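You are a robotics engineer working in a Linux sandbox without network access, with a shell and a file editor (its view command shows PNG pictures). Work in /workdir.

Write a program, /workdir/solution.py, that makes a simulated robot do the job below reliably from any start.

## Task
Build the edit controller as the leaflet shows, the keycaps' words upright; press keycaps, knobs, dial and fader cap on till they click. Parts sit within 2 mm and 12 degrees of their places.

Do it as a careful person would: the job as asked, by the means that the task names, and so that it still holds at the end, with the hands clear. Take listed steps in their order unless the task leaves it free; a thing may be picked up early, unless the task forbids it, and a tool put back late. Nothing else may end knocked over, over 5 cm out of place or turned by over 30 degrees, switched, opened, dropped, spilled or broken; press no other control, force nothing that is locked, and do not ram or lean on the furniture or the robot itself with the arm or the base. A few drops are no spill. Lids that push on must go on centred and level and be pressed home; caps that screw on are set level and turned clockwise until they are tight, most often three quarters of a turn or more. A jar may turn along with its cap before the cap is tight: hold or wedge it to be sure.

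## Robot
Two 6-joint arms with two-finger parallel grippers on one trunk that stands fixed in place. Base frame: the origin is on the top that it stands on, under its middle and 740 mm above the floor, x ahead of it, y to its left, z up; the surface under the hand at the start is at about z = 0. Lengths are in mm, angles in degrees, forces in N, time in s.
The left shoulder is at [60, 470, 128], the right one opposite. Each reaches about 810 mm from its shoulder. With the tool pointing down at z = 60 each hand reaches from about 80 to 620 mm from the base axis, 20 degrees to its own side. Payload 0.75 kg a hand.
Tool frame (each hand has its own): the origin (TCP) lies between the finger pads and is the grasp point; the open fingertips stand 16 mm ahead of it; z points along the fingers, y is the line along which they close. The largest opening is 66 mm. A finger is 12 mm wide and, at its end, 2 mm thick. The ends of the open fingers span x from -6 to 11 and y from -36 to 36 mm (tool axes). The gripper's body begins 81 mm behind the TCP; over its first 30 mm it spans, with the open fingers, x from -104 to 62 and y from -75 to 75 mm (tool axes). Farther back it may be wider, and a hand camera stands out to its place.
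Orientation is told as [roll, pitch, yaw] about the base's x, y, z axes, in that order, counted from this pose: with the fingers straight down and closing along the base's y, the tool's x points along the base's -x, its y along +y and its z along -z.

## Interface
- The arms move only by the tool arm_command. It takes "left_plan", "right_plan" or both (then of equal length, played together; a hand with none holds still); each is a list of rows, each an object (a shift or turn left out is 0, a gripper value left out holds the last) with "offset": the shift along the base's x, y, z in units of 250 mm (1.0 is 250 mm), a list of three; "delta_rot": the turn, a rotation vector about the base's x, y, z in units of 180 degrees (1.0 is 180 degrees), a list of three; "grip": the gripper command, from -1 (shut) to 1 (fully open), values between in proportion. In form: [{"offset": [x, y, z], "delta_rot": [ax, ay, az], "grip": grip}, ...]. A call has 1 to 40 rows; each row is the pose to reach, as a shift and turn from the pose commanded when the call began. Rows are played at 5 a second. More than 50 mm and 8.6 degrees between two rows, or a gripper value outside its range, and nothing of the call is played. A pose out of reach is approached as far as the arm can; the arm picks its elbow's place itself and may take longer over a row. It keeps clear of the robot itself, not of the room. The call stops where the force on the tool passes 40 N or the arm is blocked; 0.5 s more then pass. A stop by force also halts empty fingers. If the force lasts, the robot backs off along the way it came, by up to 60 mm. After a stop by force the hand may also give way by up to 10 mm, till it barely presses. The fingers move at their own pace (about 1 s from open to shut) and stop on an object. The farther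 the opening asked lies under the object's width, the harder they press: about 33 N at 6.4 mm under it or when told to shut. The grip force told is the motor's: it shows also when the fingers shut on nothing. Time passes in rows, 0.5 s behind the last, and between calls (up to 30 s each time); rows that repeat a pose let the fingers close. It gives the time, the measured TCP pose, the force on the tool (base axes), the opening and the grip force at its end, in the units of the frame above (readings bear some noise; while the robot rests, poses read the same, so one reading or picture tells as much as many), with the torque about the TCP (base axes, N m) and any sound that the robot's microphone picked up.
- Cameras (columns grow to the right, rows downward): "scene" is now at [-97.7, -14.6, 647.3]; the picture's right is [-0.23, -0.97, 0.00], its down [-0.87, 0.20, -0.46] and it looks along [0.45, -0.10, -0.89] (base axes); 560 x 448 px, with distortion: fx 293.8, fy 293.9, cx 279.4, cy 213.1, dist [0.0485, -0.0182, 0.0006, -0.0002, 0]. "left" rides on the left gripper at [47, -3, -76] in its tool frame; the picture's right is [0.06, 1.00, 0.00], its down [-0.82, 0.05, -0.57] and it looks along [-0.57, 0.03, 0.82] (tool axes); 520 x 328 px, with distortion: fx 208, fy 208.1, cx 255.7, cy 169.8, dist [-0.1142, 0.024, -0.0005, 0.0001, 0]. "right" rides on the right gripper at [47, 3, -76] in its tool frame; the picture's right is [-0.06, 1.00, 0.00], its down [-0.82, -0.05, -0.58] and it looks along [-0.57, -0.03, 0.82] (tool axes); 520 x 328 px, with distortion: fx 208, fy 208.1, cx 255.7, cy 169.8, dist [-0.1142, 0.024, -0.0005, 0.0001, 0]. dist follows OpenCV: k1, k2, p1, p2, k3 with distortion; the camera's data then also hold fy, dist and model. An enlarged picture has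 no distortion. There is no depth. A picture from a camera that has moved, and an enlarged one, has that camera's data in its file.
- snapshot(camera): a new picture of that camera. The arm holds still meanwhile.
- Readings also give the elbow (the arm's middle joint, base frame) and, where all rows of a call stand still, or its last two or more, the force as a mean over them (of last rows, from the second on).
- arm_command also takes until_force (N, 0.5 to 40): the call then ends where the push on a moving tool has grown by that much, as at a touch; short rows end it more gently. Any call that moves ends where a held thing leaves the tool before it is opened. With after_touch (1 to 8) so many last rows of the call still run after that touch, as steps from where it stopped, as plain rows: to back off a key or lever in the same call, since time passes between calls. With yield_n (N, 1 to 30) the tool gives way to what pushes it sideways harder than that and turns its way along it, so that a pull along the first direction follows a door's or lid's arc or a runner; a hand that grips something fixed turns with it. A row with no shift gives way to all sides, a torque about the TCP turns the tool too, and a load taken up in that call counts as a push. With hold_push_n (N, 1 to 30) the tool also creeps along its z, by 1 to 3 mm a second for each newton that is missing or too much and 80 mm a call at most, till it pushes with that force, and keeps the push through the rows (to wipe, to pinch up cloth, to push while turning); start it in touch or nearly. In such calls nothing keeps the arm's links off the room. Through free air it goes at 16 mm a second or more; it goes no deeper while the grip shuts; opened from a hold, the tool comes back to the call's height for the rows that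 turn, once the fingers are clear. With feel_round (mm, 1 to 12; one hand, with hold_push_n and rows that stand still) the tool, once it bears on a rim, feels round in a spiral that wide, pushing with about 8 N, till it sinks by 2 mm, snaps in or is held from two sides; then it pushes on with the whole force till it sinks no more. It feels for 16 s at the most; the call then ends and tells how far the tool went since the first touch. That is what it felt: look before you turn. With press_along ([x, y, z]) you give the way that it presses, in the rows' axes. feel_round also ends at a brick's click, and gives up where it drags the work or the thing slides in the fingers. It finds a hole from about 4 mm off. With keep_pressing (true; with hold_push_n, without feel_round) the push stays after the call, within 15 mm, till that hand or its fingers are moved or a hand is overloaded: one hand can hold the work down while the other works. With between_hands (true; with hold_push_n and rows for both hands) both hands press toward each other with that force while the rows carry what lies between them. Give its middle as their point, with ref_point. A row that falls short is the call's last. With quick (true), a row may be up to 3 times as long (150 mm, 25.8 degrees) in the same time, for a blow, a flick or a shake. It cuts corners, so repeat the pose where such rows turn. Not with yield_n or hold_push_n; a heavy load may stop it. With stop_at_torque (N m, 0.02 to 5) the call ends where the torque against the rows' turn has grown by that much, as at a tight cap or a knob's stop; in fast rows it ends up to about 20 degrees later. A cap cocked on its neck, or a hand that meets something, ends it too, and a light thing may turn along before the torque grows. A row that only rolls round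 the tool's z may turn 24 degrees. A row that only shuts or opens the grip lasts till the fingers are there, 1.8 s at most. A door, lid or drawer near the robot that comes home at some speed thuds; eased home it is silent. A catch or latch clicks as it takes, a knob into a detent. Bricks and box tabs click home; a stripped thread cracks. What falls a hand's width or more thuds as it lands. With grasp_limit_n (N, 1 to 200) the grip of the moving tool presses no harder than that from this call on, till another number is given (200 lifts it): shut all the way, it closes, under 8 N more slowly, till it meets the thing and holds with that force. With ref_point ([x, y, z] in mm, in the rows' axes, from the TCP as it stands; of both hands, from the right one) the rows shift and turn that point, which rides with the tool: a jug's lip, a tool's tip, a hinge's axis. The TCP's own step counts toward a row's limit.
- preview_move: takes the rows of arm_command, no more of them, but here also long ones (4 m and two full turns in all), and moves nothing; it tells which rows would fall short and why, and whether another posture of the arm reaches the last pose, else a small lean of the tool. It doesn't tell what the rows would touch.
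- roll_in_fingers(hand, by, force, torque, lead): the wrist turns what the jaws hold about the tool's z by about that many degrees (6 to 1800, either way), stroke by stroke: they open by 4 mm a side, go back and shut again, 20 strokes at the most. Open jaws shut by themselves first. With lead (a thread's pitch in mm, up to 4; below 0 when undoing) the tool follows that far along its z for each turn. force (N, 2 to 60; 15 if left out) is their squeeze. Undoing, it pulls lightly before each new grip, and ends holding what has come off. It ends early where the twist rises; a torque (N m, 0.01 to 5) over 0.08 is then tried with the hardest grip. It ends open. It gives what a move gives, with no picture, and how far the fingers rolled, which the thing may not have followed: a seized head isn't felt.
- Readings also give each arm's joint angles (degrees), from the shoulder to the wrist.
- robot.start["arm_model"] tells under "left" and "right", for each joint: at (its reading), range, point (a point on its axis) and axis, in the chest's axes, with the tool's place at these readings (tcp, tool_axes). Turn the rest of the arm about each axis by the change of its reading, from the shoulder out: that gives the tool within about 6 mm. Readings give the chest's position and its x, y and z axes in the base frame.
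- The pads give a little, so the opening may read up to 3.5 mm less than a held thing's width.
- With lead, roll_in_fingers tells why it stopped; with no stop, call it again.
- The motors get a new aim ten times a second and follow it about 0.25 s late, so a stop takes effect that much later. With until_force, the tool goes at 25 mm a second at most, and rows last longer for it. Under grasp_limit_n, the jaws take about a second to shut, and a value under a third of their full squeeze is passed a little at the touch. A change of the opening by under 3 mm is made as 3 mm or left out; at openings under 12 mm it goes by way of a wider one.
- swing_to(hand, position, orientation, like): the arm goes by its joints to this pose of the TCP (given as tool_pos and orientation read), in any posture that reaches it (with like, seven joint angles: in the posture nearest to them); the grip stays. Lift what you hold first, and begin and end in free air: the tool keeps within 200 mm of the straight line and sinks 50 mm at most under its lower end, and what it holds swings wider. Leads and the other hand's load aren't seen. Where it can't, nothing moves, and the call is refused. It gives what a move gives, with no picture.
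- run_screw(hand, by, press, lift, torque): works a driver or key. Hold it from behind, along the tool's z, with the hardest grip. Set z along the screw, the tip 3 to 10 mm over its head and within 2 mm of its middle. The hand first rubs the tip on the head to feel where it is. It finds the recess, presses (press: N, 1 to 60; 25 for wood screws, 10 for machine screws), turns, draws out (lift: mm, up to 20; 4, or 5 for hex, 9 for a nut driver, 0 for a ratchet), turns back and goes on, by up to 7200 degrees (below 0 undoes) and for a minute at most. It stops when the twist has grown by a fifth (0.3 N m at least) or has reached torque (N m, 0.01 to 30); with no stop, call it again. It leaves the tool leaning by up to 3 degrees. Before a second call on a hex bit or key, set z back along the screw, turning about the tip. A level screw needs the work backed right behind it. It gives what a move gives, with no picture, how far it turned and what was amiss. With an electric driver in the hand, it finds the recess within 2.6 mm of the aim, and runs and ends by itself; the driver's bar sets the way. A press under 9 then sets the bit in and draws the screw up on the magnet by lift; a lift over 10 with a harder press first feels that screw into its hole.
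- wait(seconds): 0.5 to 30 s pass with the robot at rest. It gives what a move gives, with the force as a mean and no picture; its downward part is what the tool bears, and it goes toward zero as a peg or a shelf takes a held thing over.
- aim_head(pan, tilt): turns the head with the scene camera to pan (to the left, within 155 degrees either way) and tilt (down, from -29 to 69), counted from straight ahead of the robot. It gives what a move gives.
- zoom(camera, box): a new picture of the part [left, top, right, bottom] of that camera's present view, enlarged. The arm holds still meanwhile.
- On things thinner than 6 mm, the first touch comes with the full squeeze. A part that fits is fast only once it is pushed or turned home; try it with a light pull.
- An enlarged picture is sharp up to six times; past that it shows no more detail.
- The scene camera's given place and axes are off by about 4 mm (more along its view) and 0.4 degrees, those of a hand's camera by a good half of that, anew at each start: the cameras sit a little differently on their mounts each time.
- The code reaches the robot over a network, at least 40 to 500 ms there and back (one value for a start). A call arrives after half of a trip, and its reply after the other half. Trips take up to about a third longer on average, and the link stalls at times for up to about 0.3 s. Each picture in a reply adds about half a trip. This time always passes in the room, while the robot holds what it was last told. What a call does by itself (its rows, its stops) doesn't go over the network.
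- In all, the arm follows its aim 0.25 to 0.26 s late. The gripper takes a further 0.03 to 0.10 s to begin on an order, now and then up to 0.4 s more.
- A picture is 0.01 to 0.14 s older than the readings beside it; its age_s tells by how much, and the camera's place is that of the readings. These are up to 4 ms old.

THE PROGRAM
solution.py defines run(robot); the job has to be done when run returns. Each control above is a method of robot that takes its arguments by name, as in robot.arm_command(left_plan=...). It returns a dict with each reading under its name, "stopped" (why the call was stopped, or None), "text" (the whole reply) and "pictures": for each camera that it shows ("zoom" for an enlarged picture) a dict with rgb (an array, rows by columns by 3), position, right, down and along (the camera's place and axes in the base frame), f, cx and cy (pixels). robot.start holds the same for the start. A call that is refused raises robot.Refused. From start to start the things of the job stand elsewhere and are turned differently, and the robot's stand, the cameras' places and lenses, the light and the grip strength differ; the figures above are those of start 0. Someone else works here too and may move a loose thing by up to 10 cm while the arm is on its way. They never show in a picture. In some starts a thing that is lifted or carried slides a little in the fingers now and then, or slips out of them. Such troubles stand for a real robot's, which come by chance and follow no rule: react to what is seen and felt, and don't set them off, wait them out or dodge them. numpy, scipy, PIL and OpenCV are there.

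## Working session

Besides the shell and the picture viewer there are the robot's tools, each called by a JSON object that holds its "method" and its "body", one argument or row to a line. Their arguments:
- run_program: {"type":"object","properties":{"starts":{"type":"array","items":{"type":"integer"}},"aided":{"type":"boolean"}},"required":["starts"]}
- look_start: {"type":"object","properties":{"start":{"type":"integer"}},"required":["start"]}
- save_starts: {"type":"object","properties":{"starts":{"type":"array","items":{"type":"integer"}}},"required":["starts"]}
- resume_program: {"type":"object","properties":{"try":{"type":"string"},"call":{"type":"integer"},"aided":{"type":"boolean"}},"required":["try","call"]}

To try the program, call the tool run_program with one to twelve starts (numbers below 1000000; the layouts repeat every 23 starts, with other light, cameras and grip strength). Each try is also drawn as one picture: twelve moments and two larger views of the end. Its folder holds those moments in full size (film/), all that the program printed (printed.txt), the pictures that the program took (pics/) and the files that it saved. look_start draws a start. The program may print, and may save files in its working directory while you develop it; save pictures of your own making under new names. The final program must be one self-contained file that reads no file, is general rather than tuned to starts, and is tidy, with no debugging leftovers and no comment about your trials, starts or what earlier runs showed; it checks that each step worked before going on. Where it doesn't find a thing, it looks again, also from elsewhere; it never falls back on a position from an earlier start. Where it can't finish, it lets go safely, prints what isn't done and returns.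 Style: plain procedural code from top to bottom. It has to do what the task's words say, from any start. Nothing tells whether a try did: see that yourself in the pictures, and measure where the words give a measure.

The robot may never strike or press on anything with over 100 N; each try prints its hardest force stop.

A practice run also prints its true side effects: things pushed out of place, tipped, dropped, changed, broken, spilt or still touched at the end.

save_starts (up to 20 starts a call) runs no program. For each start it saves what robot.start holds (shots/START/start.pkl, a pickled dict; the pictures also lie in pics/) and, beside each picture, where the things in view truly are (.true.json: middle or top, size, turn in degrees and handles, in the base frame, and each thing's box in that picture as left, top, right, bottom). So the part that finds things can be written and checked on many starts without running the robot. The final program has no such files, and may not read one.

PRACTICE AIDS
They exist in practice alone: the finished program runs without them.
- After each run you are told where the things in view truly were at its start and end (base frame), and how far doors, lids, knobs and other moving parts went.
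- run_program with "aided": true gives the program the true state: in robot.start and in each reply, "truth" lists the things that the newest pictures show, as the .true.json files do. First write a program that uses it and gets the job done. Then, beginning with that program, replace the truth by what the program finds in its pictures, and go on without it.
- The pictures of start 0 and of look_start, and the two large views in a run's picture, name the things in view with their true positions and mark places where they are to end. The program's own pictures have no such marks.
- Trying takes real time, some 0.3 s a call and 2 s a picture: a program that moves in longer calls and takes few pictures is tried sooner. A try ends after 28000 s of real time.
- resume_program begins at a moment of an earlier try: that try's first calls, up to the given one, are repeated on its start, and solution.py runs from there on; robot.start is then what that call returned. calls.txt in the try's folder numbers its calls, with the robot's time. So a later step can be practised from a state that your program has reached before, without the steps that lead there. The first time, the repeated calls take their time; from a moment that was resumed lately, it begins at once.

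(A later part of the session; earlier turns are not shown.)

View /workdir/data/r22/89/film.png

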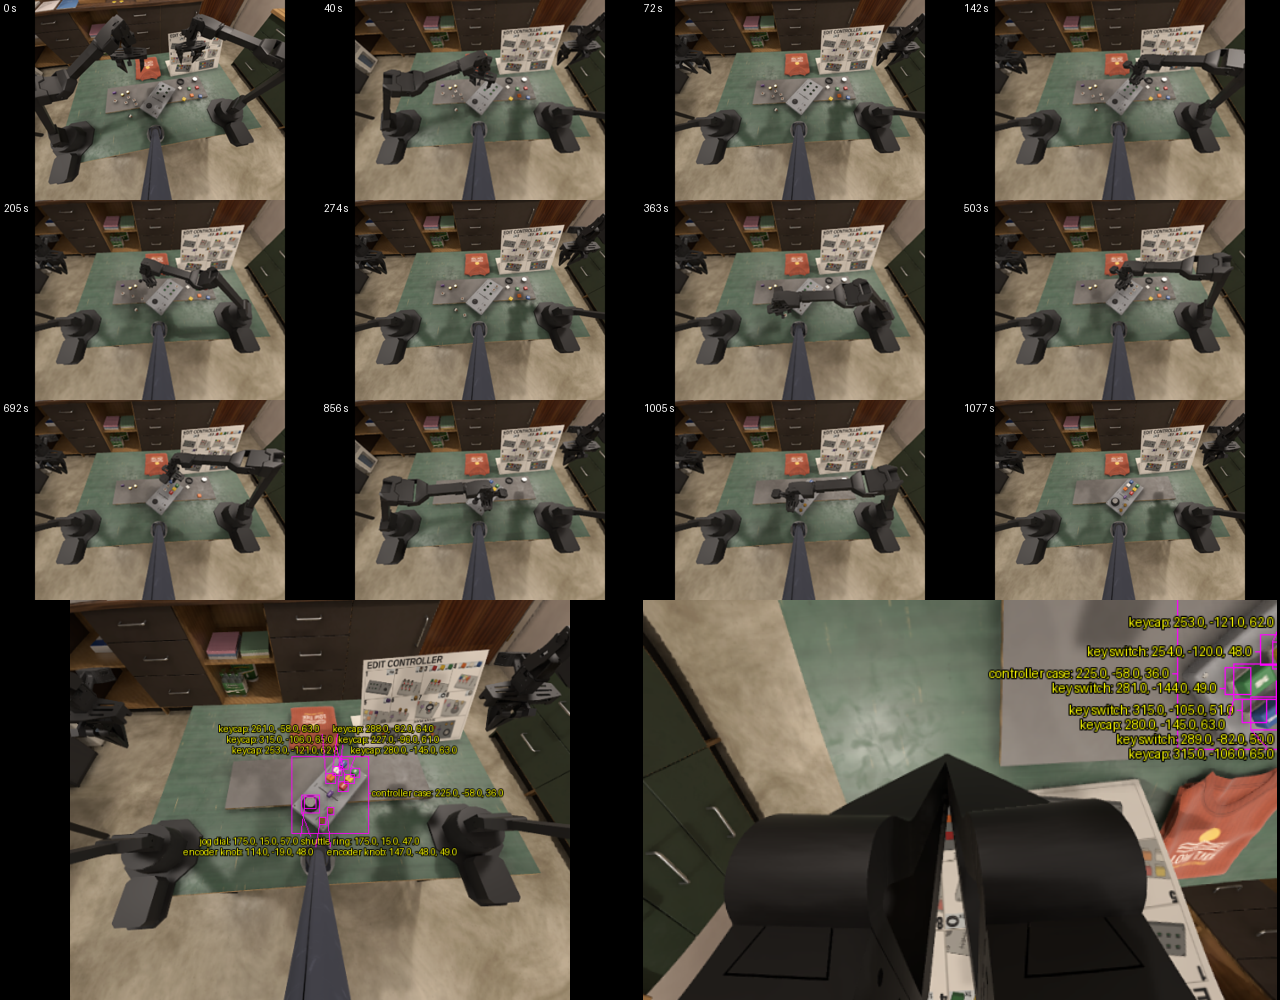

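```bash
cd /workdir; ls; wc -l src/*.py
```

```text
build.py
bundle.py
data
debug.py
dev.py
e1.py
e2.py
e3.py
ed.py
exp1.py
exp2.py
exp3.py
exp4.py
exp5.py
exp6.py
exp_survey.py
explib.py
explib2.py
kin.py
lg.sh
m.png
m1.png
mont.py
pics
plot.py
runs
sc.py
shots
show_truth.py
sm.sh
solution.py
src
src_old
start0
t_arm.py
t_aug.py
t_board.py
t_bundle.py
t_case.py
t_casedim.py
t_col.py
t_creep.py
t_dial.py
t_dims.py
t_face.py
t_face2.py
t_h2.py
t_h3.py
t_h4.py
t_h5.py
t_head.py
t_hold.py
t_k.py
t_miss.py
t_mock.py
t_over.py
t_parts.py
t_plan.py
t_search.py
t_seat.py
t_self.py
t_self2.py
t_self3.py
t_self4.py
t_sweep.py
t_x.py
v.py
vt.py
   96 src/a_head.py
   52 src/b_shapes.py
   63 src/b_z_parts.py
  203 src/c_fit.py
  236 src/d_arm.py
   55 src/e_calibrate.py
   96 src/f_survey.py
  207 src/g_parts.py
   50 src/h_faces.py
  177 src/i_plan.py
  286 src/j_act.py
   96 src/k_run.py
 1617 total
```

```bash
cd /workdir; cat src/j_act.py
```

```text
# ---------------------------------------------------------------- looking at a part from the hand

def recognise(cell, arm, part, times):
    """Looks for a part where it is expected, or near there, and notes its pose and whether that is sure. Tells whether it was seen."""
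    kind, centre = part.kind, middle(part)
    view = look(arm, centre, times * min(45 / kind.size[0], 1))
    scale = view["f"] / norm(centre - view["camera"][:3, 3])
    tilt = 0.5 if abs(part.pose[2, 2]) > 0.999 else 3
    spread = about_middle(part.pose, kind, np.diag(np.square([5, 5, 1.5, tilt, tilt, 6])))
    pose, score, _ = max((fit(view, kind.shape, part.pose, spread, view["blockers"] + [(CASE[:1], cell.case)], search,
                              np.array([1.5, 1, 0.6, 0.4, 0.35]) * scale, 1.2 * scale) for search in (3, 9)), key=lambda r: r[1])
    score -= lookalike(cell, view, kind, pose)
    note("see", kind.name, score, untwist(inv(part.pose) @ pose), view=view, guess=part.pose, pose=pose, case=cell.case, tool=tool_pose(arm), gap=arm.gap)  #D
    if score < (0.7 if part.known else 0.8):
        near = [lead for lead in leads(view, kind, scale) if norm(lead[0] - project(view, centre)) < 22 * scale][:2]
        other, rival = max([locate(cell, view, kind, *lead, (0, 1, 2)) for lead in near], key=lambda r: r[1], default=(None, 0))
        note("locate", len(near), rival, None if other is None else untwist(inv(part.pose) @ other))  #D
        if rival > score:
            pose, score = other, rival
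    if score < 0.55:
        part.known = False
        return False
    read, certain, _ = read_faces(view, kind, pose)
    note("faces", certain, _, norm(turn_vector(inv(pose) @ read))) if kind.word else 0  #D
    part.known = certain or (part.known and norm(turn_vector(inv(part.pose) @ pose)) < 20)
    part.pose, part.seen_close = read if certain or not part.known else pose, True
    return True


def lookout(cell, part):
    """The best place from which a hand can look at a part from the side, unlike those of earlier looks: its cost, arm, tool pose and direction."""
    centre, room, options = middle(part), surroundings(cell), []
    between = np.vstack([room.firm, surroundings(cell, part).loose])
    for arm, yaw, tilt in itertools.product(cell.arms, range(0, 360, 30), (-15, 5)):
        axes = rz(yaw) @ DOWN @ ry(tilt)
        tool = frame(axes, centre - axes @ (-35, 0, 78))
        sight = unit(apply(tool, arm.mount[:3, 3]) - centre)
        cost = strain(arm, tool) + crowding(room, tool, 66) + 8 * ramp(clearance(centre + np.outer(np.arange(12, 80, 6), sight), between).min(), 8, 0)
        cost += 10 * ramp(abs(sight @ part.pose[:3, 2]), 0.75, 0.3) + sum(6 * ramp(angle_between(sight, other), 70, 20) for other in part.looks)
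        options.append((cost, arm, tool, sight))
    return min(options, key=lambda option: option[0])


def inspect(cell, part):
    """Looks at how a part lies. Tells whether it may still be there."""
    cost, arm, tool, sight = lookout(cell, part)
    note("inspect", part.kind.name, arm.hand, cost)  #D
    part.looks.append(sight)
    if cost < 100 and not travel(cell, arm, tool, 66):
        return True
    seen = cost < 100 and recognise(cell, arm, part, 2.5)
    part.known = part.known or (seen and len(part.looks) >= 3)
    return seen or len(part.looks) < 2


def search(cell, kind):
    """Looks for a part with the hands' cameras, first behind the case, where the head cannot see."""
    behind, cell.searches = cell.case[:3, 3] + (80, 0, 0), cell.searches + 1
    for spot in sorted((np.array([x, y, 10.0]) for x in (130, 340) for y in range(-400, 401, 160)), key=lambda spot: norm(spot - behind)):
        arm = cell.arms[int(spot[1] < 0)]
        pose = viewpoint(arm, spot, (-50, 0, 50)[cell.searches % 3], (-15, 0), 210)
        if missing(cell, kind) and pose is not None and travel(cell, arm, pose, 66):
            note("search", kind.name, spot)  #D
            find_parts(cell, look(arm, spot, 1.6), [kind])
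    for part in cell.parts:
        part.seen_close = part.seen_close or part.kind is kind
    return any(part.kind is kind for part in cell.parts)


# ---------------------------------------------------------------- taking and setting down

def holding(arm):
    """Tells whether the part is still between the fingers, and forgets it if not."""
    if arm.gap < 2.5:
        if arm.held: note("DROPPED", arm.held.kind.name, tool_pose(arm)[:3, 3])  #D
        arm.held = None
    return arm.held is not None


def let_go(arm):
    """Opens the fingers a little and draws them back along their length."""
    command(arm, [arm.aim] * 3, min(max(arm.gap, arm.width) + 8, 66))
    arm.held = None
    here = tool_pose(arm)
    go(arm, [here @ shift(0, 0, -14), moved(here @ shift(0, 0, -STANDOFF), (0, 0, 3))], 12)


def pick(cell, move):
    """Takes a part and lifts it. Returns True if it is held, None if it lies otherwise than was thought, and False if the grasp failed."""
    arm, part = move.arm, move.part
    if not travel(cell, arm, move.tool @ shift(0, 0, -STANDOFF), move.gap) or not recognise(cell, arm, part, 2.5):
        return False
    tool = part.pose @ inv(move.hold)
    if not part.known or norm(apply(tool, PINCH) - apply(move.tool, PINCH)) > 7 or norm(turn_vector(inv(move.tool) @ tool)) > 12:
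        return None
    miss = close_in(arm, tool)
    note("closed in", tool[:3, :3].T @ miss, arm.force)  #D
    arm.width = move.width
    if norm(miss) < 5:
        command(arm, [arm.aim] * 2, 0)
    note("shut", arm.gap, move.width)  #D
    if abs(arm.gap + 1 - move.width) > 3:
        let_go(arm)
        return False
    cell.parts.remove(part)
    arm.held, arm.hold = part, moved(move.hold, tool[:3, :3].T @ miss * (1, 0, 1))
    go(arm, [moved(tool_pose(arm), (0, 0, 25))], 10)
    return holding(arm)


def set_down(cell, arm, release, rest):
    """Leaves the held part at a free spot and looks at how it has come to lie."""
    part, tool = arm.held, release @ inv(arm.hold)
    if not travel(cell, arm, moved(tool, 25 * UP)) or not holding(arm):
        return False
    if lower(arm, tool, UP, 2.5) and tool_pose(arm)[2, 3] > tool[2, 3] + 2 and arm.force[2] < 5:
        bear(arm, UP, 6)
    note("set down", tool_pose(arm)[:3, 3] - tool[:3, 3], arm.force)  #D
    bear(arm, UP, 1)
    part.pose, part.looks, part.known = moved(rest, (tool_pose(arm) - tool)[:3, 3] * (1, 1, 0)), [], True
    let_go(arm)
    cell.parts.append(part)
    recognise(cell, arm, part, 2.2)
    return True


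def put_aside(cell, arm, step):
    """Leaves the held part at the nearest free spot, upright if it can."""
    room, move = surroundings(cell), Record(arm=arm, part=arm.held, hold=arm.hold, width=arm.width)
    spots = free_spots(cell, room, arm, arm.held, step)
    options = [(cost + 3 * needed + price + rank / 2, release, rest) for cost, tilt, below, needed in rests(arm.held.kind, arm.hold)
               for rank, spot in enumerate(spots) for price, release, rest in placings(room, move, spot, tilt, below)[:1]]
    note("PUT ASIDE", arm.held.kind.name, len(options))  #D
    for _, release, rest in sorted(options, key=lambda option: option[0])[:3]:
        if holding(arm):
            set_down(cell, arm, release, rest)
    if holding(arm):
        axes = overhead(arm, tool_pose(arm))[:3, :3]
        travel(cell, arm, frame(axes, (spots + [SHOULDERS[arm.hand] * (2, 0.4, 0)])[0] + 30 * UP - axes @ PINCH))
        let_go(arm)


# ---------------------------------------------------------------- putting a part on the case

def measure_hold(arm):
    """Looks at how the part sits in the fingers. Tells whether it was seen."""
    kind = arm.held.kind
    view = look(arm, apply(tool_pose(arm) @ arm.hold, kind.middle), min(3.5, 115 / kind.size[0]))
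    view["camera"], blockers = inv(tool_pose(arm)) @ view["camera"], [(fingers(arm.gap), np.eye(4))]
    view["rgb"] *= np.clip(280 / np.percentile(view["rgb"], 95), 1, 2.5)
    sight = apply(arm.hold, kind.middle) - view["camera"][:3, 3]
    scale, results = view["f"] / norm(sight), []
    for reach, depths, tilts in ((0, (0,), (0,)), (3, (-3, 0, 3), (-5, 0, 5)), (9, (-7, 0, 7), (-30, -20, -10, 0, 10, 20, 30))):
        for deeper, tilt in itertools.product(depths, tilts):
            guess = moved(shift(*PINCH) @ frame(ry(tilt)) @ shift(*-PINCH) @ arm.hold, deeper * unit(sight))
            spread = about_middle(guess, kind, np.diag(np.square([2, 1, 2, 2 if kind is SHUTTLE_RING else 0.05, 3, 0.05])))
            pose, score, _ = fit(view, kind.shape, guess, spread, blockers, reach, np.array([0.7, 0.45, 0.3, 0.2, 0.2]) * scale, 0.9 * scale)
            change = untwist(shift(*-PINCH) @ pose @ inv(arm.hold) @ shift(*PINCH))
            results.append((score - min(0.01 * norm(change / (1, 0.7, 1, 2, 2, 2)), 0.12), pose))
        score, pose = max(results, key=lambda r: r[0])
        if reach and score > 0.62:
            break
    note("hold", kind.name, score, untwist(shift(*-PINCH) @ pose @ inv(arm.hold) @ shift(*PINCH)), view=view, guess=arm.hold, pose=pose, gap=arm.gap)  #D
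    if score > 0.42:
        read, certain, match = read_faces(view, kind, pose)
        if kind.word: note("faces", certain, match, norm(turn_vector(inv(pose) @ read)))  #D
        arm.hold = read if certain and match > 0.6 and kind.word else pose
    return score > 0.42


def measure_case(cell, arm, kind, pose):
    """The case's pose as this hand's camera sees it past a part, or None. Where it juts out over the board's edge it may have tipped."""
    view = look(arm, None, 1.25)
    shape = CASE + [one for step in cell.done for one in placed(step.kind.shape, step.seat)]
    edge = cell.board @ shift(-BOARD_SIZE[0] / 2, 0, 0)
    juts = int(apply(inv(edge) @ cell.case, oblong(260, 136, 0))[:, 0].min() < -20)
    best = None, 0.0
    for reach, tips in ((5, (0,)), (5, (-3, -6, -9, 3, 6, 9) * juts), (22, (0,))):
        for tip in tips:
            guess = edge @ frame(ry(tip)) @ inv(edge) @ cell.case
            found = fit(view, shape, guess, [4, 4, 2, 1 + juts, 1 + juts, 1.5], view["blockers"] + [(kind.shape, pose)], reach, (4, 2.5, 1.5, 1, 0.8, 0.8), 3.5)
            best = max(best, found[:2], key=lambda r: r[1])
        if best[1] > 0.8:
            break
    note("case", best[1], None if best[0] is None else untwist(inv(cell.case) @ best[0]), view=view, guess=cell.case, pose=best[0], hiding=pose, kind=kind.name, tool=tool_pose(arm), gap=arm.gap, done=len(cell.done))  #D
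    return best[0] if best[1] > 0.62 else None


def set_on(cell, arm, step, target):
    """Sets the held part on what it goes on. The aim is corrected by each miss, and later spirals out. Tells whether it went on."""
    kind, offset, tries = step.kind, np.zeros(2), 0
    for _ in range(14):
        above = target @ shift(0, 0, step.depth + 16)
        if not (travel(cell, arm, cell.case @ above @ inv(arm.hold)) and holding(arm) and measure_hold(arm)):
            return False
        case = measure_case(cell, arm, kind, tool_pose(arm) @ arm.hold)
        if case is None:
            return False
        cell.case, tool = case, case @ target @ inv(arm.hold)
        if strain(arm, tool) + crowding(surroundings(cell), tool, min(arm.width + 8, 66)) > 70:
            note("UNFIT", strain(arm, tool), crowding(surroundings(cell), tool, min(arm.width + 8, 66)))  #D
            return False
        if norm(untwist(inv(case @ above) @ tool_pose(arm) @ arm.hold) / (10, 10, 16, 6, 6, 6)) > 1:
            continue
        up, entry = case[:3, 2], case @ target @ shift(*offset, step.depth)
        if not lower(arm, entry @ inv(arm.hold), up, min(step.depth, 5.5)):
            return False
        for force in (7, 9, 11, 13):
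            if (inv(entry) @ tool_pose(arm) @ arm.hold)[2, 3] > -4 and arm.force @ up < 5.5:
                bear(arm, up, force)
        seen = measure_case(cell, arm, kind, tool_pose(arm) @ arm.hold)
        miss = (inv((case if seen is None else seen) @ target) @ tool_pose(arm) @ arm.hold)[:3, 3]
        note("set on", kind.name, tries, miss, untwist(inv(case @ target) @ tool_pose(arm) @ arm.hold), arm.force)  #D
        if miss[2] < step.depth - 3 and norm(miss[:2]) < 3:
            return holding(arm)
        tries += 1
        offset -= (miss[:2] - spiral(tries - 1)) * (1 if tries == 1 else 0.6) + spiral(tries - 1) - spiral(tries)
        offset *= min(1, 6 / norm(offset))
    return False


def spiral(tries):
    return rz(137 * tries)[:2, 0] * (0.6 + 0.11 * tries) * (tries > 2)


def seated(cell, arm, step, target):
    """Looks whether a part sits on its seat, and notes where the case is now."""
    kind = step.kind
    case = measure_case(cell, arm, kind, cell.case @ target)
    if case is None:
        return False
    cell.case, seat, results = case, case @ target, []
    view = look(arm, apply(seat, kind.middle), min(2.5, 115 / kind.size[0]))
    for higher, reach in ((0, 0), (0, 2.5), (3, 0), (7, 0), (7, 2.5)):
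        pose, score, _ = fit(view, kind.shape, seat @ shift(0, 0, higher), [0.5, 0.5, 1.5, 1, 1, 3], view["blockers"], reach, (5, 3, 2, 1.5, 1.3))
        miss = untwist(inv(seat) @ pose)
        results.append((score - 0.01 * min(norm(miss[:5]), 5), miss))
    score, miss = max(results, key=lambda r: r[0])
    note("after", kind.name, score, miss, view=view, guess=seat, pose=seat @ twist(miss))  #D
    return score > 0.48 and norm(miss[:2]) < 2.5 and -5 < miss[2] < 2 + 2 * step.clicks and norm(miss[3:5]) < 7


def found_seated(cell, step):
    """Goes to look whether a part that shows nowhere else is on its seat."""
    cost, arm, tool, _ = lookout(cell, Record(kind=step.kind, pose=cell.case @ step.seat, looks=[]))
    note("LOOK AT SEAT", step.kind.name, cost)  #D
    return cost < 100 and travel(cell, arm, tool, 66) and seated(cell, arm, step, step.seat)


def press(cell, arm, step, hardest):
    """Presses on a part's top with the shut fingertips, harder and harder, until it clicks."""
    up, here, clicks = cell.case[:3, 2], tool_pose(arm), arm.clicks
    axes = turn_onto(here[:3, 2], -up) @ here[:3, :3]
    top = apply(cell.case @ step.seat, (step.kind.size[2] + 1) * UP)
    command(arm, [arm.aim], 0)
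    going, force = lower(arm, frame(axes, top - axes @ (PINCH + 2 * UP)), up, 3), 6
    while going and arm.clicks == clicks and force < 1.4 * hardest and arm.force @ up < hardest:
        force += 4 if arm.force @ up < 30 else 2
        going = bear(arm, up, force)
        note("press", force, cell.case[:3, :3].T @ (apply(tool_pose(arm), PINCH + 2 * UP) - top), arm.force, heard(arm))  #D
    bear(arm, up, 2)
    go(arm, [moved(tool_pose(arm), 12 * up), moved(frame(axes, top - axes @ PINCH), 30 * up)], 5)


def mount(cell, arm, step):
    """Puts the held part on its seat and presses it home. Tells whether it is there."""
    cost, target = best_seat(cell, surroundings(cell), arm, step, arm.hold, arm.width)
    clicks = arm.clicks
    if cost > 70 or not set_on(cell, arm, step, target):
        return False
    if bear(arm, cell.case[:3, 2], 8):
        bear(arm, cell.case[:3, 2], 1)
    let_go(arm)
    aside = moved(tool_pose(arm), 15 * UP - 10 * rz(arm.joints[0])[:, 0])
    there = seated(cell, arm, step, target) or (go(arm, [aside]) and seated(cell, arm, step, target))
    for hardest in (35, 38):
        if there and step.clicks and arm.clicks == clicks:
            press(cell, arm, step, hardest)
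    if there and step.clicks and arm.clicks == clicks:
        note("NO CLICK", step.kind.name)  #D
        cell.silent.append(step)
    if there or (step.clicks and arm.clicks > clicks):
        cell.done.append(step)
    return step in cell.done
```

```bash
cd /workdir; cat src/d_arm.py; cat src/k_run.py
```

```text
# ---------------------------------------------------------------- the arms
# Joints: waist, shoulder, elbow, forearm roll, wrist pitch, tool roll.

SHOULDERS = dict(left=np.array([60.0, 470.0, 128.1]), right=np.array([60.0, -470.0, 128.1]))
LOWEST, HIGHEST = np.array([-120, -95, 25, -150, 18, -168]), np.array([120, 66, 165, 150, 122, 168])
PARKED = np.array([0.0, -25, 110, 0, 95, 0])
DOWN = np.diag([-1.0, 1, -1])
# How the joints lag: by their weight, by their friction, outward and sideways on the way down (mm), and under a torque (N m a degree).
SAG = np.array([0, 1.0, 0.5, 0, 0, 0])
PLAY = np.array([0.22, 0.6, 0.3, 0.2, 0.2, 0.35])
DRIFT = np.array([1.5, 0.6, 0])
STIFFNESS = np.array([3, 4, 3, 1, 1.5, 1])
PINCH = np.array([4.0, 0, 14])
# What is unknown about an arm: its joints' zeros, its camera's mount, and its base in the scene camera's frame.
ARM_DOUBT = np.array([0.8, 0.8, 0.8, 2.5, 2, 2.5, 1.4, 1.4, 1.4, 0.3, 0.3, 0.3, 6, 6, 4, 0.25, 0.25, 0.4])


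def chain(hand, joints):
    """The tool's pose, and a point on each joint's axis with that axis."""
    waist = rz(joints[0])
    upper = waist @ ry(joints[1])
    elbow = SHOULDERS[hand] + upper @ (59.55, 0, 300)
    lower = upper @ ry(joints[2] - 90)
    wrist = elbow + 300 * lower[:, 0]
    bent = lower @ rx(joints[3]) @ ry(joints[4])
    axes = bent @ rx(joints[5]) @ ry(90)
    return (frame(axes, wrist + 199.7 * axes[:, 2]), np.array([SHOULDERS[hand]] * 2 + [elbow] + [wrist] * 3),
            np.array([UP, waist[:, 1], waist[:, 1], lower[:, 0], bent[:, 1], bent[:, 0]]))


def solve(hand, pose):
    """The joint angles for a tool pose; beyond the arm's reach they are those of the stretched arm."""
    wrist = pose[:3, 3] - 199.7 * pose[:3, 2] - SHOULDERS[hand]
    span, upper, kink = norm(wrist), np.hypot(59.55, 300), np.arctan2(59.55, 300)
    waist = np.arctan2(wrist[1], wrist[0])
    shoulder = np.arctan2(norm(wrist[:2]), wrist[2]) - kink - np.arccos(np.clip((upper ** 2 + span ** 2 - 9e4) / (2 * upper * span), -1, 1))
    elbow = np.pi + kink - np.arccos(np.clip((upper ** 2 + 9e4 - span ** 2) / (600 * upper), -1, 1))
    rest = (rz(np.degrees(waist)) @ ry(np.degrees(shoulder + elbow) - 90)).T @ pose[:3, :3] @ ry(-90)
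    return np.degrees([waist, shoulder, elbow, np.arctan2(rest[1, 0], -rest[2, 0]), np.arccos(np.clip(rest[0, 0], -1, 1)),
                       np.arctan2(rest[0, 1], rest[0, 2])])


def new_arm(robot, hand):
    side = 1 if hand == "left" else -1
    axes = Rotation.from_matrix(np.array([[0.06 * side, 1, 0], [-0.82, 0.05 * side, -0.572], [-0.572, 0.033 * side, 0.82]]).T).as_matrix()
    arm = Record(robot=robot, hand=hand, mount=frame(axes @ rx(-0.27), (47.2, -3 * side, -76.3)), errors=np.zeros(18), white=np.ones(3),
                 held=None, hold=None, width=0.0, adrift=True, parked=False, clicks=0)
    take_readings(arm, robot.start)
    arm.aim = arm.joints - SAG
    arm.camera_to_tool = inv(as_view(robot.start["pictures"][hand])["camera"]) @ chain(hand, arm.joints)[0]
    return arm


def take_readings(arm, reply):
    roll, pitch, yaw = reply[arm.hand + "_orientation"]
    arm.joints = solve(arm.hand, frame(rz(yaw) @ ry(pitch) @ rx(roll) @ DOWN, reply[arm.hand + "_tool_pos"]))
    arm.gap = reply[arm.hand + "_finger_gap"]
    arm.force = np.array(reply[arm.hand + "_contact_force"])
    arm.clicks += any(word in str(reply.get("heard")) for word in ("snap", "click"))
    arm.reply = reply  #D


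def tool_pose(arm, joints=None, errors=None):
    errors = arm.errors if errors is None else errors
    return twist(errors[12:]) @ chain(arm.hand, (arm.joints if joints is None else joints) + errors[:6])[0]


def camera_pose(arm, joints=None, errors=None):
    errors = arm.errors if errors is None else errors
    return tool_pose(arm, joints, errors) @ arm.mount @ twist(errors[6:12])


def joints_for(arm, pose):
    return solve(arm.hand, inv(twist(arm.errors[12:])) @ pose) - arm.errors[:6]


def in_reach(joints):
    return bool(((joints > LOWEST) & (joints < HIGHEST)).all())


def leg(arm, start, end, stride):
    """Joint aims from start to end that take the tool along a straight line."""
    ends = [chain(arm.hand, joints)[0][:3, 3] for joints in (start, end)]
    count = int(norm(ends[1] - ends[0]) / stride) + 1
    while True:
        shares = np.arange(count + 1) / count
        poses = [frame(chain(arm.hand, start + (end - start) * share)[0][:3, :3], ends[0] + (ends[1] - ends[0]) * share) for share in shares]
        largest = max(norm(turn_vector(inv(a) @ b)) for a, b in zip(poses, poses[1:]))
        if largest < 8.3:
            return [solve(arm.hand, pose) for pose in poses[1:-1]] + [end]
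        count = max(count + 1, int(count * largest / 8.3))


def command(arm, aims, gap=None, stride=45.0):
    """Plays joint aims as rows of at most this stride. Tells whether they ran to their end."""
    aims = [aim for start, end in zip([arm.aim] + aims, aims) for aim in leg(arm, start, end, stride)]
    arm.parked = False
    for first in range(0, len(aims), 20):
        start, rows = chain(arm.hand, arm.aim)[0], []
        for aim in aims[first:first + 20]:
            pose = chain(arm.hand, aim)[0]
            rows.append(dict(offset=((pose[:3, 3] - start[:3, 3]) / 250).tolist(), delta_rot=(turn_vector(pose @ inv(start)) / 180).tolist()))
            if gap is not None:
                rows[-1]["grip"] = float(np.clip(gap / 33 - 1, -1, 1))
        try:
            reply = arm.robot.arm_command(**{arm.hand + "_plan": rows})
        except arm.robot.Refused:
            note("REFUSED rows")  #D
            arm.adrift = True
            return False
        take_readings(arm, reply)
        short = "out of reach" in reply["text"]
        arm.adrift = arm.adrift or short
        if reply["stopped"] or (short and np.abs(arm.joints - SAG - aim).max() > 3):
            note("STOP", arm.hand, reply["stopped"], tool_pose(arm)[:3, 3], heard(arm))  #D
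            arm.aim, arm.adrift = arm.joints, True
            return False
        arm.aim = aim
    return True


def go(arm, poses, stride=40.0, gap=None):
    """Moves the tool through these poses. Tells whether it got to the last."""
    aims, before = [], arm.joints
    for pose in poses:
        joints = joints_for(arm, pose)
        aims.append(joints - SAG + PLAY * np.clip((joints - before) / 0.4, -1, 1))
        before = joints
    there = command(arm, aims, gap, stride) and np.abs(arm.joints - joints).max() < 3
    if not there: note("SHORT", arm.hand, arm.joints - joints, joints, heard(arm))  #D
    arm.adrift = arm.adrift or not there
    return there


def overhead(arm, pose):
    """An upright tool pose that is clear of everything on the table, above this one or as near to that as the arm reaches."""
    inward = unit((SHOULDERS[arm.hand] - pose[:3, 3]) * (1, 1, 0))
    for nearer in range(0, 200, 10):
        via = frame(turn_onto(pose[:3, 2], -UP) @ pose[:3, :3], pose[:3, 3] + max(125 - pose[2, 3], 0) * UP + nearer * inward)
        joints = joints_for(arm, via)
        if joints[2] > LOWEST[2] + 5:
            break
    return tool_pose(arm, np.clip(joints, LOWEST, HIGHEST))


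def rise(arm):
    """Lifts the hand clear. After a stop the arm's own aim is not known, so it is given anew."""
    here = tool_pose(arm)
    if here[2, 3] < 110 or arm.adrift:
        go(arm, [moved(here, (0, 0, 15)), overhead(arm, here)] if here[2, 3] < 110 else [here])
    if arm.adrift:
        pose = chain(arm.hand, arm.aim)[0]
        orientation = Rotation.from_matrix(pose[:3, :3] @ DOWN).as_euler("xyz", degrees=True)
        try:
            take_readings(arm, arm.robot.swing_to(hand=arm.hand, position=pose[:3, 3].tolist(), orientation=orientation.tolist()))
            arm.adrift = False
        except arm.robot.Refused:
            note("REFUSED")  #D
            arm.aim = arm.joints - SAG


def park(arm):
    if not arm.parked:
        rise(arm)
        arm.parked = go(arm, [tool_pose(arm, PARKED)], 45)


def travel(cell, arm, pose, gap=None):
    """Takes the tool to a pose near the table, from above, with the other arm out of the way."""
    for other in cell.arms:
        if other is not arm:
            park(other)
    if arm.adrift:
        rise(arm)
    here = tool_pose(arm)
    if norm((pose - here)[:2, 3]) < 15 and norm(turn_vector(inv(here) @ pose)) < 15:
        return go(arm, [pose], 15, gap)
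    return go(arm, [overhead(arm, here), overhead(arm, pose), pose], 40, gap)


def close_in(arm, pose):
    """Takes the tool the last bit to a pose, making up for the friction in its joints. Returns what it still lacks."""
    stopped = not go(arm, [moved(pose, -9 * pose[:3, 2]), moved(pose, 1.5 * UP)], 7)
    for attempt in range(4):
        miss = apply(pose, PINCH) - apply(tool_pose(arm), PINCH)
        if stopped or attempt == 3 or norm(miss / (2, 2, 1.3)) < 1:
            return miss
        stopped = not command(arm, [arm.aim + np.clip(joints_for(arm, pose) - arm.joints, -0.7, 0.7)], None, 10)


def pushing(arm, joints, force):
    """The joint aim with which the arm stands at these angles and pushes with a force."""
    tool, places, axes = chain(arm.hand, joints + arm.errors[:6])
    return joints - SAG + np.cross(axes, apply(tool, PINCH) - places) @ force / 1000 / STIFFNESS


def bear(arm, up, force):
    """Pushes down with this force from where the tool is."""
    return command(arm, [(arm.aim + 3 * pushing(arm, arm.joints, -force * up)) / 4] + [pushing(arm, arm.joints, -force * up)] * 2, None, 15)


def lower(arm, pose, up, sink):
    """Lowers the tool to a pose and, with a light push, this far beyond. The joints come in from the same side each time, so a miss repeats."""
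    pose = moved(pose, -rz(joints_for(arm, pose)[0]) @ DRIFT)
    course = [(22, 0, 1), (22, 0, 0.5), (20, 0, 0.2)] + [(height, 0, 0) for height in (17, 14, 11, 8, 6, 4, 2, 0)]
    course += [(-sink * share, sink * push, 0) for share, push in ((0.35, 0), (0.7, 0.1), (1, 0.3), (1, 0.55), (1, 0.8))]
    return command(arm, [pushing(arm, joints_for(arm, moved(pose, height * up)), -force * up) + (0.2 - back) * np.array([1, 0, 0, 1, 0, 1.5])
                         for height, force, back in course], None, 15)


def fingers(gap):
    """The fingers as a shape that hides things, in the tool's frame."""
    wedge = [(-1, 0, 16), (9.2, 0, 16), (-1, 1.5, 16), (9.2, 1.5, 16), (-22, 4, -42), (22, 4, -42), (-22, 24, -42), (22, 24, -42)]
    root = [(x, y, z) for x, z in ((-22, -42), (22, -41), (28, -46), (32, -70), (-32, -70)) for y in (4, 45)]
    return [piece(None, (np.array(points) + (0, gap / 2, 0)) * (1, side, 1)) for points in (wedge, root) for side in (1, -1)]


def look(arm, point=None, times=1.5):
    """An enlarged view from the hand's camera, around a point in the room or else of the middle. The arm may have settled since its last reading."""
    given = arm.robot.start["pictures"][arm.hand]
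    size = np.array(given["rgb"].shape[1::-1])
    middle = size / 2
    if point is not None:
        middle = project(dict(camera=camera_pose(arm), f=given["f"], centre=np.array([given["cx"], given["cy"]])), point)
    half = size / times / 2
    middle = np.clip(middle, half, size - half)
    picture = arm.robot.zoom(camera=arm.hand, box=np.r_[middle - half, middle + half].round().astype(int).tolist())["pictures"]["zoom"]
    view = as_view(picture, None, arm.white)
    creep = tool_pose(arm)[:3, 3]  #D
    arm.joints = solve(arm.hand, view["camera"] @ arm.camera_to_tool)
    view.update(camera=camera_pose(arm), blockers=[(fingers(arm.gap), tool_pose(arm))])
    view["call"], view["white"] = CALLS[0], arm.white  #D
    if norm(tool_pose(arm)[:3, 3] - creep) > 1: note("CREEP", tool_pose(arm)[:3, 3] - creep)  #D
    return view




# ---------------------------------------------------------------- the job

def get_ready(cell):
    """Finds the case, calibrates both arms on it and finds the parts. Tells whether that worked."""
    for tilt, turned in ((62, 0), (58, 20), (66, -20), (62, 10)):
        cell.robot.aim_head(pan=-3, tilt=tilt)
        cell.board = cell.case = None
        if head_view(cell) is None:
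            continue
        case = cell.case
        if all(calibrate(cell, arm, turned) for arm in cell.arms):
            view = head_view(cell)
            if view is not None and norm(untwist(inv(case) @ cell.case)) < 2.5:
                take_stock(cell, view)
                return True
    return False


def next_move(cell, parts, step):
    """The next move for one of these parts, or else one that clears a neighbour out of the way."""
    neighbours = [other for other in cell.parts if other not in parts and any(norm(middle(other) - middle(part)) < 55 for part in parts)]
    for group in [parts] + [[other] for other in neighbours]:
        own = next(other for other in STEPS if other.kind is group[0].kind and other not in cell.done)
        move = plan(cell, group, own, 0 if own is step and group is parts else 1)
        if move:
            return move
    return None


def work_on(cell, step):
    """Does the next thing that a step needs. Tells whether the parts are still where they are thought to be."""
    on_case = [part for part in cell.parts if (np.abs(apply(inv(cell.case), middle(part)) - 20 * UP) < (130, 68, 20)).all()]
    parts = on_case[:1] or [part for part in cell.parts if part.kind is step.kind]
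    if not parts and not step.clicks and found_seated(cell, step):
        cell.done.append(step)
        return True
    if not parts:
        cell.empty = cell.empty if search(cell, step.kind) else []
        return not missing(cell, step.kind) or any(part.kind is step.kind for part in cell.parts)
    known = [part for part in parts if part.known]
    move = next_move(cell, known, step) if known else None
    if move is None:
        part = min(parts, key=lambda part: (part.known, len(part.looks)))
        if inspect(cell, part):
            return True
        note("EMPTY", part.kind.name, middle(part))  #D
        cell.empty.append(middle(part))
        cell.parts.remove(part)
        return False
    arm = move.arm
    note("MOVE", move.part.kind.name, arm.hand, move.cost, move.tool[:3, 3], np.degrees(np.arcsin(move.tool[2, 0])), move.gap, None if move.release is None else move.rest[:3, 3])  #D
    taken = pick(cell, move)
    if taken is None:
        return True
    if not taken:
        note("MISSED")  #D
        cell.failures.append((arm, move.tool))
        move.part.seen_close = False
        return False
    if set_down(cell, arm, move.release, move.rest) if move.release is not None else mount(cell, arm, step):
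        return True
    note("TROUBLE", holding(arm))  #D
    if holding(arm):
        survey(cell)
        if holding(arm) and move.release is None and step is next_step(cell) and mount(cell, arm, step):
            return True
    if not holding(arm):
        return False
    put_aside(cell, arm, step)
    return True


def next_step(cell):
    return next((step for step in STEPS if step not in cell.done), None)


def run(robot):
    robot = watched(robot)  #D
    cell = Record(robot=robot, arms=[new_arm(robot, hand) for hand in SHOULDERS], board=None, case=None, parts=[], done=[], silent=[], empty=[],
                  failures=[], searches=0)
    tried = []
    if get_ready(cell):
        while next_step(cell) and tried.count(next_step(cell)) < 20:
            tried.append(next_step(cell))
            if not work_on(cell, tried[-1]):
                survey(cell)
    for arm in cell.arms:
        park(arm)
    left = [step.kind.name for step in STEPS if step not in cell.done]
    print("Not mounted: " + ", ".join(left) if left else "All parts are mounted.")
    if cell.silent:
        print("Pressed, but no click was heard: " + ", ".join(step.kind.name for step in cell.silent))
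    note("END", len(cell.done))  #D
    wide_picture(robot)  #D
```

```bash
cd /workdir; ls data/r22/89; cat lg.sh sm.sh; grep -n "knob" data/r22/89/printed.txt | head -40; tail -70 data/r22/89/printed.txt | cut -c1-220
```

```text
calls.txt
film
film.png
log.pkl
log.txt
pics
printed.txt
solution.py
#!/bin/bash
# lg.sh run start from to [drop-regex]
awk -v a=$3 -v b=$4 '$1>=a && $1<=b' data/r$1/$2/log.txt | grep -v " cal \| part ${5:+\|$5}" | sed -E 's/\["(left|right) joints allow[^"]*",? ?/[/; s/\[\]$//; s/-0\. /0 /g; s/0\. /0 /g; s/ +/ /g' | cut -c1-150
#!/bin/bash
# sm.sh RUN starts... : trouble summary
r=$1; shift
for s in "$@"; do f=data/r$r/$s/log.txt; echo "== $s"; grep -E "TROUBLE|MISSED|DROPPED|SHORT|s STOP (left|right)|EMPTY|UNFIT|PUT ASIDE|CLICK|search|LOOK AT|REFUSED|CRASH" $f | sed -E 's/\["(left|right) joints allow[^"]*",? ?/[/; s/ +/ /g' | cut -c1-120 | head -14 | tr '\n' ';'; echo -n " tries: "; grep "set on" $f | sed -E 's/.*set on ([a-zA-Z ]+) ([0-9]+) .*/\2/' | tr -d '\n'; echo -n " | hold "; grep " hold " $f | sed -E 's/.* hold [a-zA-Z ]+ ([0-9.]+) .*/\1/' | sort -n | head -3 | tr '\n' ' '; echo -n "| case "; grep " case " $f | awk '{print $4}' | sort -n | head -3 | tr '\n' ' '; echo -n "| see ";  grep " see " $f | sed -E 's/.* see [a-zA-Z ]+ ([0-9.]+) .*/\1/' | sort -n | head -3 | tr '\n' ' '; echo -n "| after ";  grep " after " $f | sed -E 's/.* after [a-zA-Z ]+ ([0-9.]+) .*/\1/' | sort -n | head -2 | tr '\n' ' '; echo -n "| cal "; grep calibrated $f | awk '{print $5}' | tr '\n' ' '; echo -n "| clicks "; grep -c SOUND $f; done
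2:Pressed, but no click was heard: knob
All parts are mounted.
Pressed, but no click was heard: knob
685 1075s END 17
```

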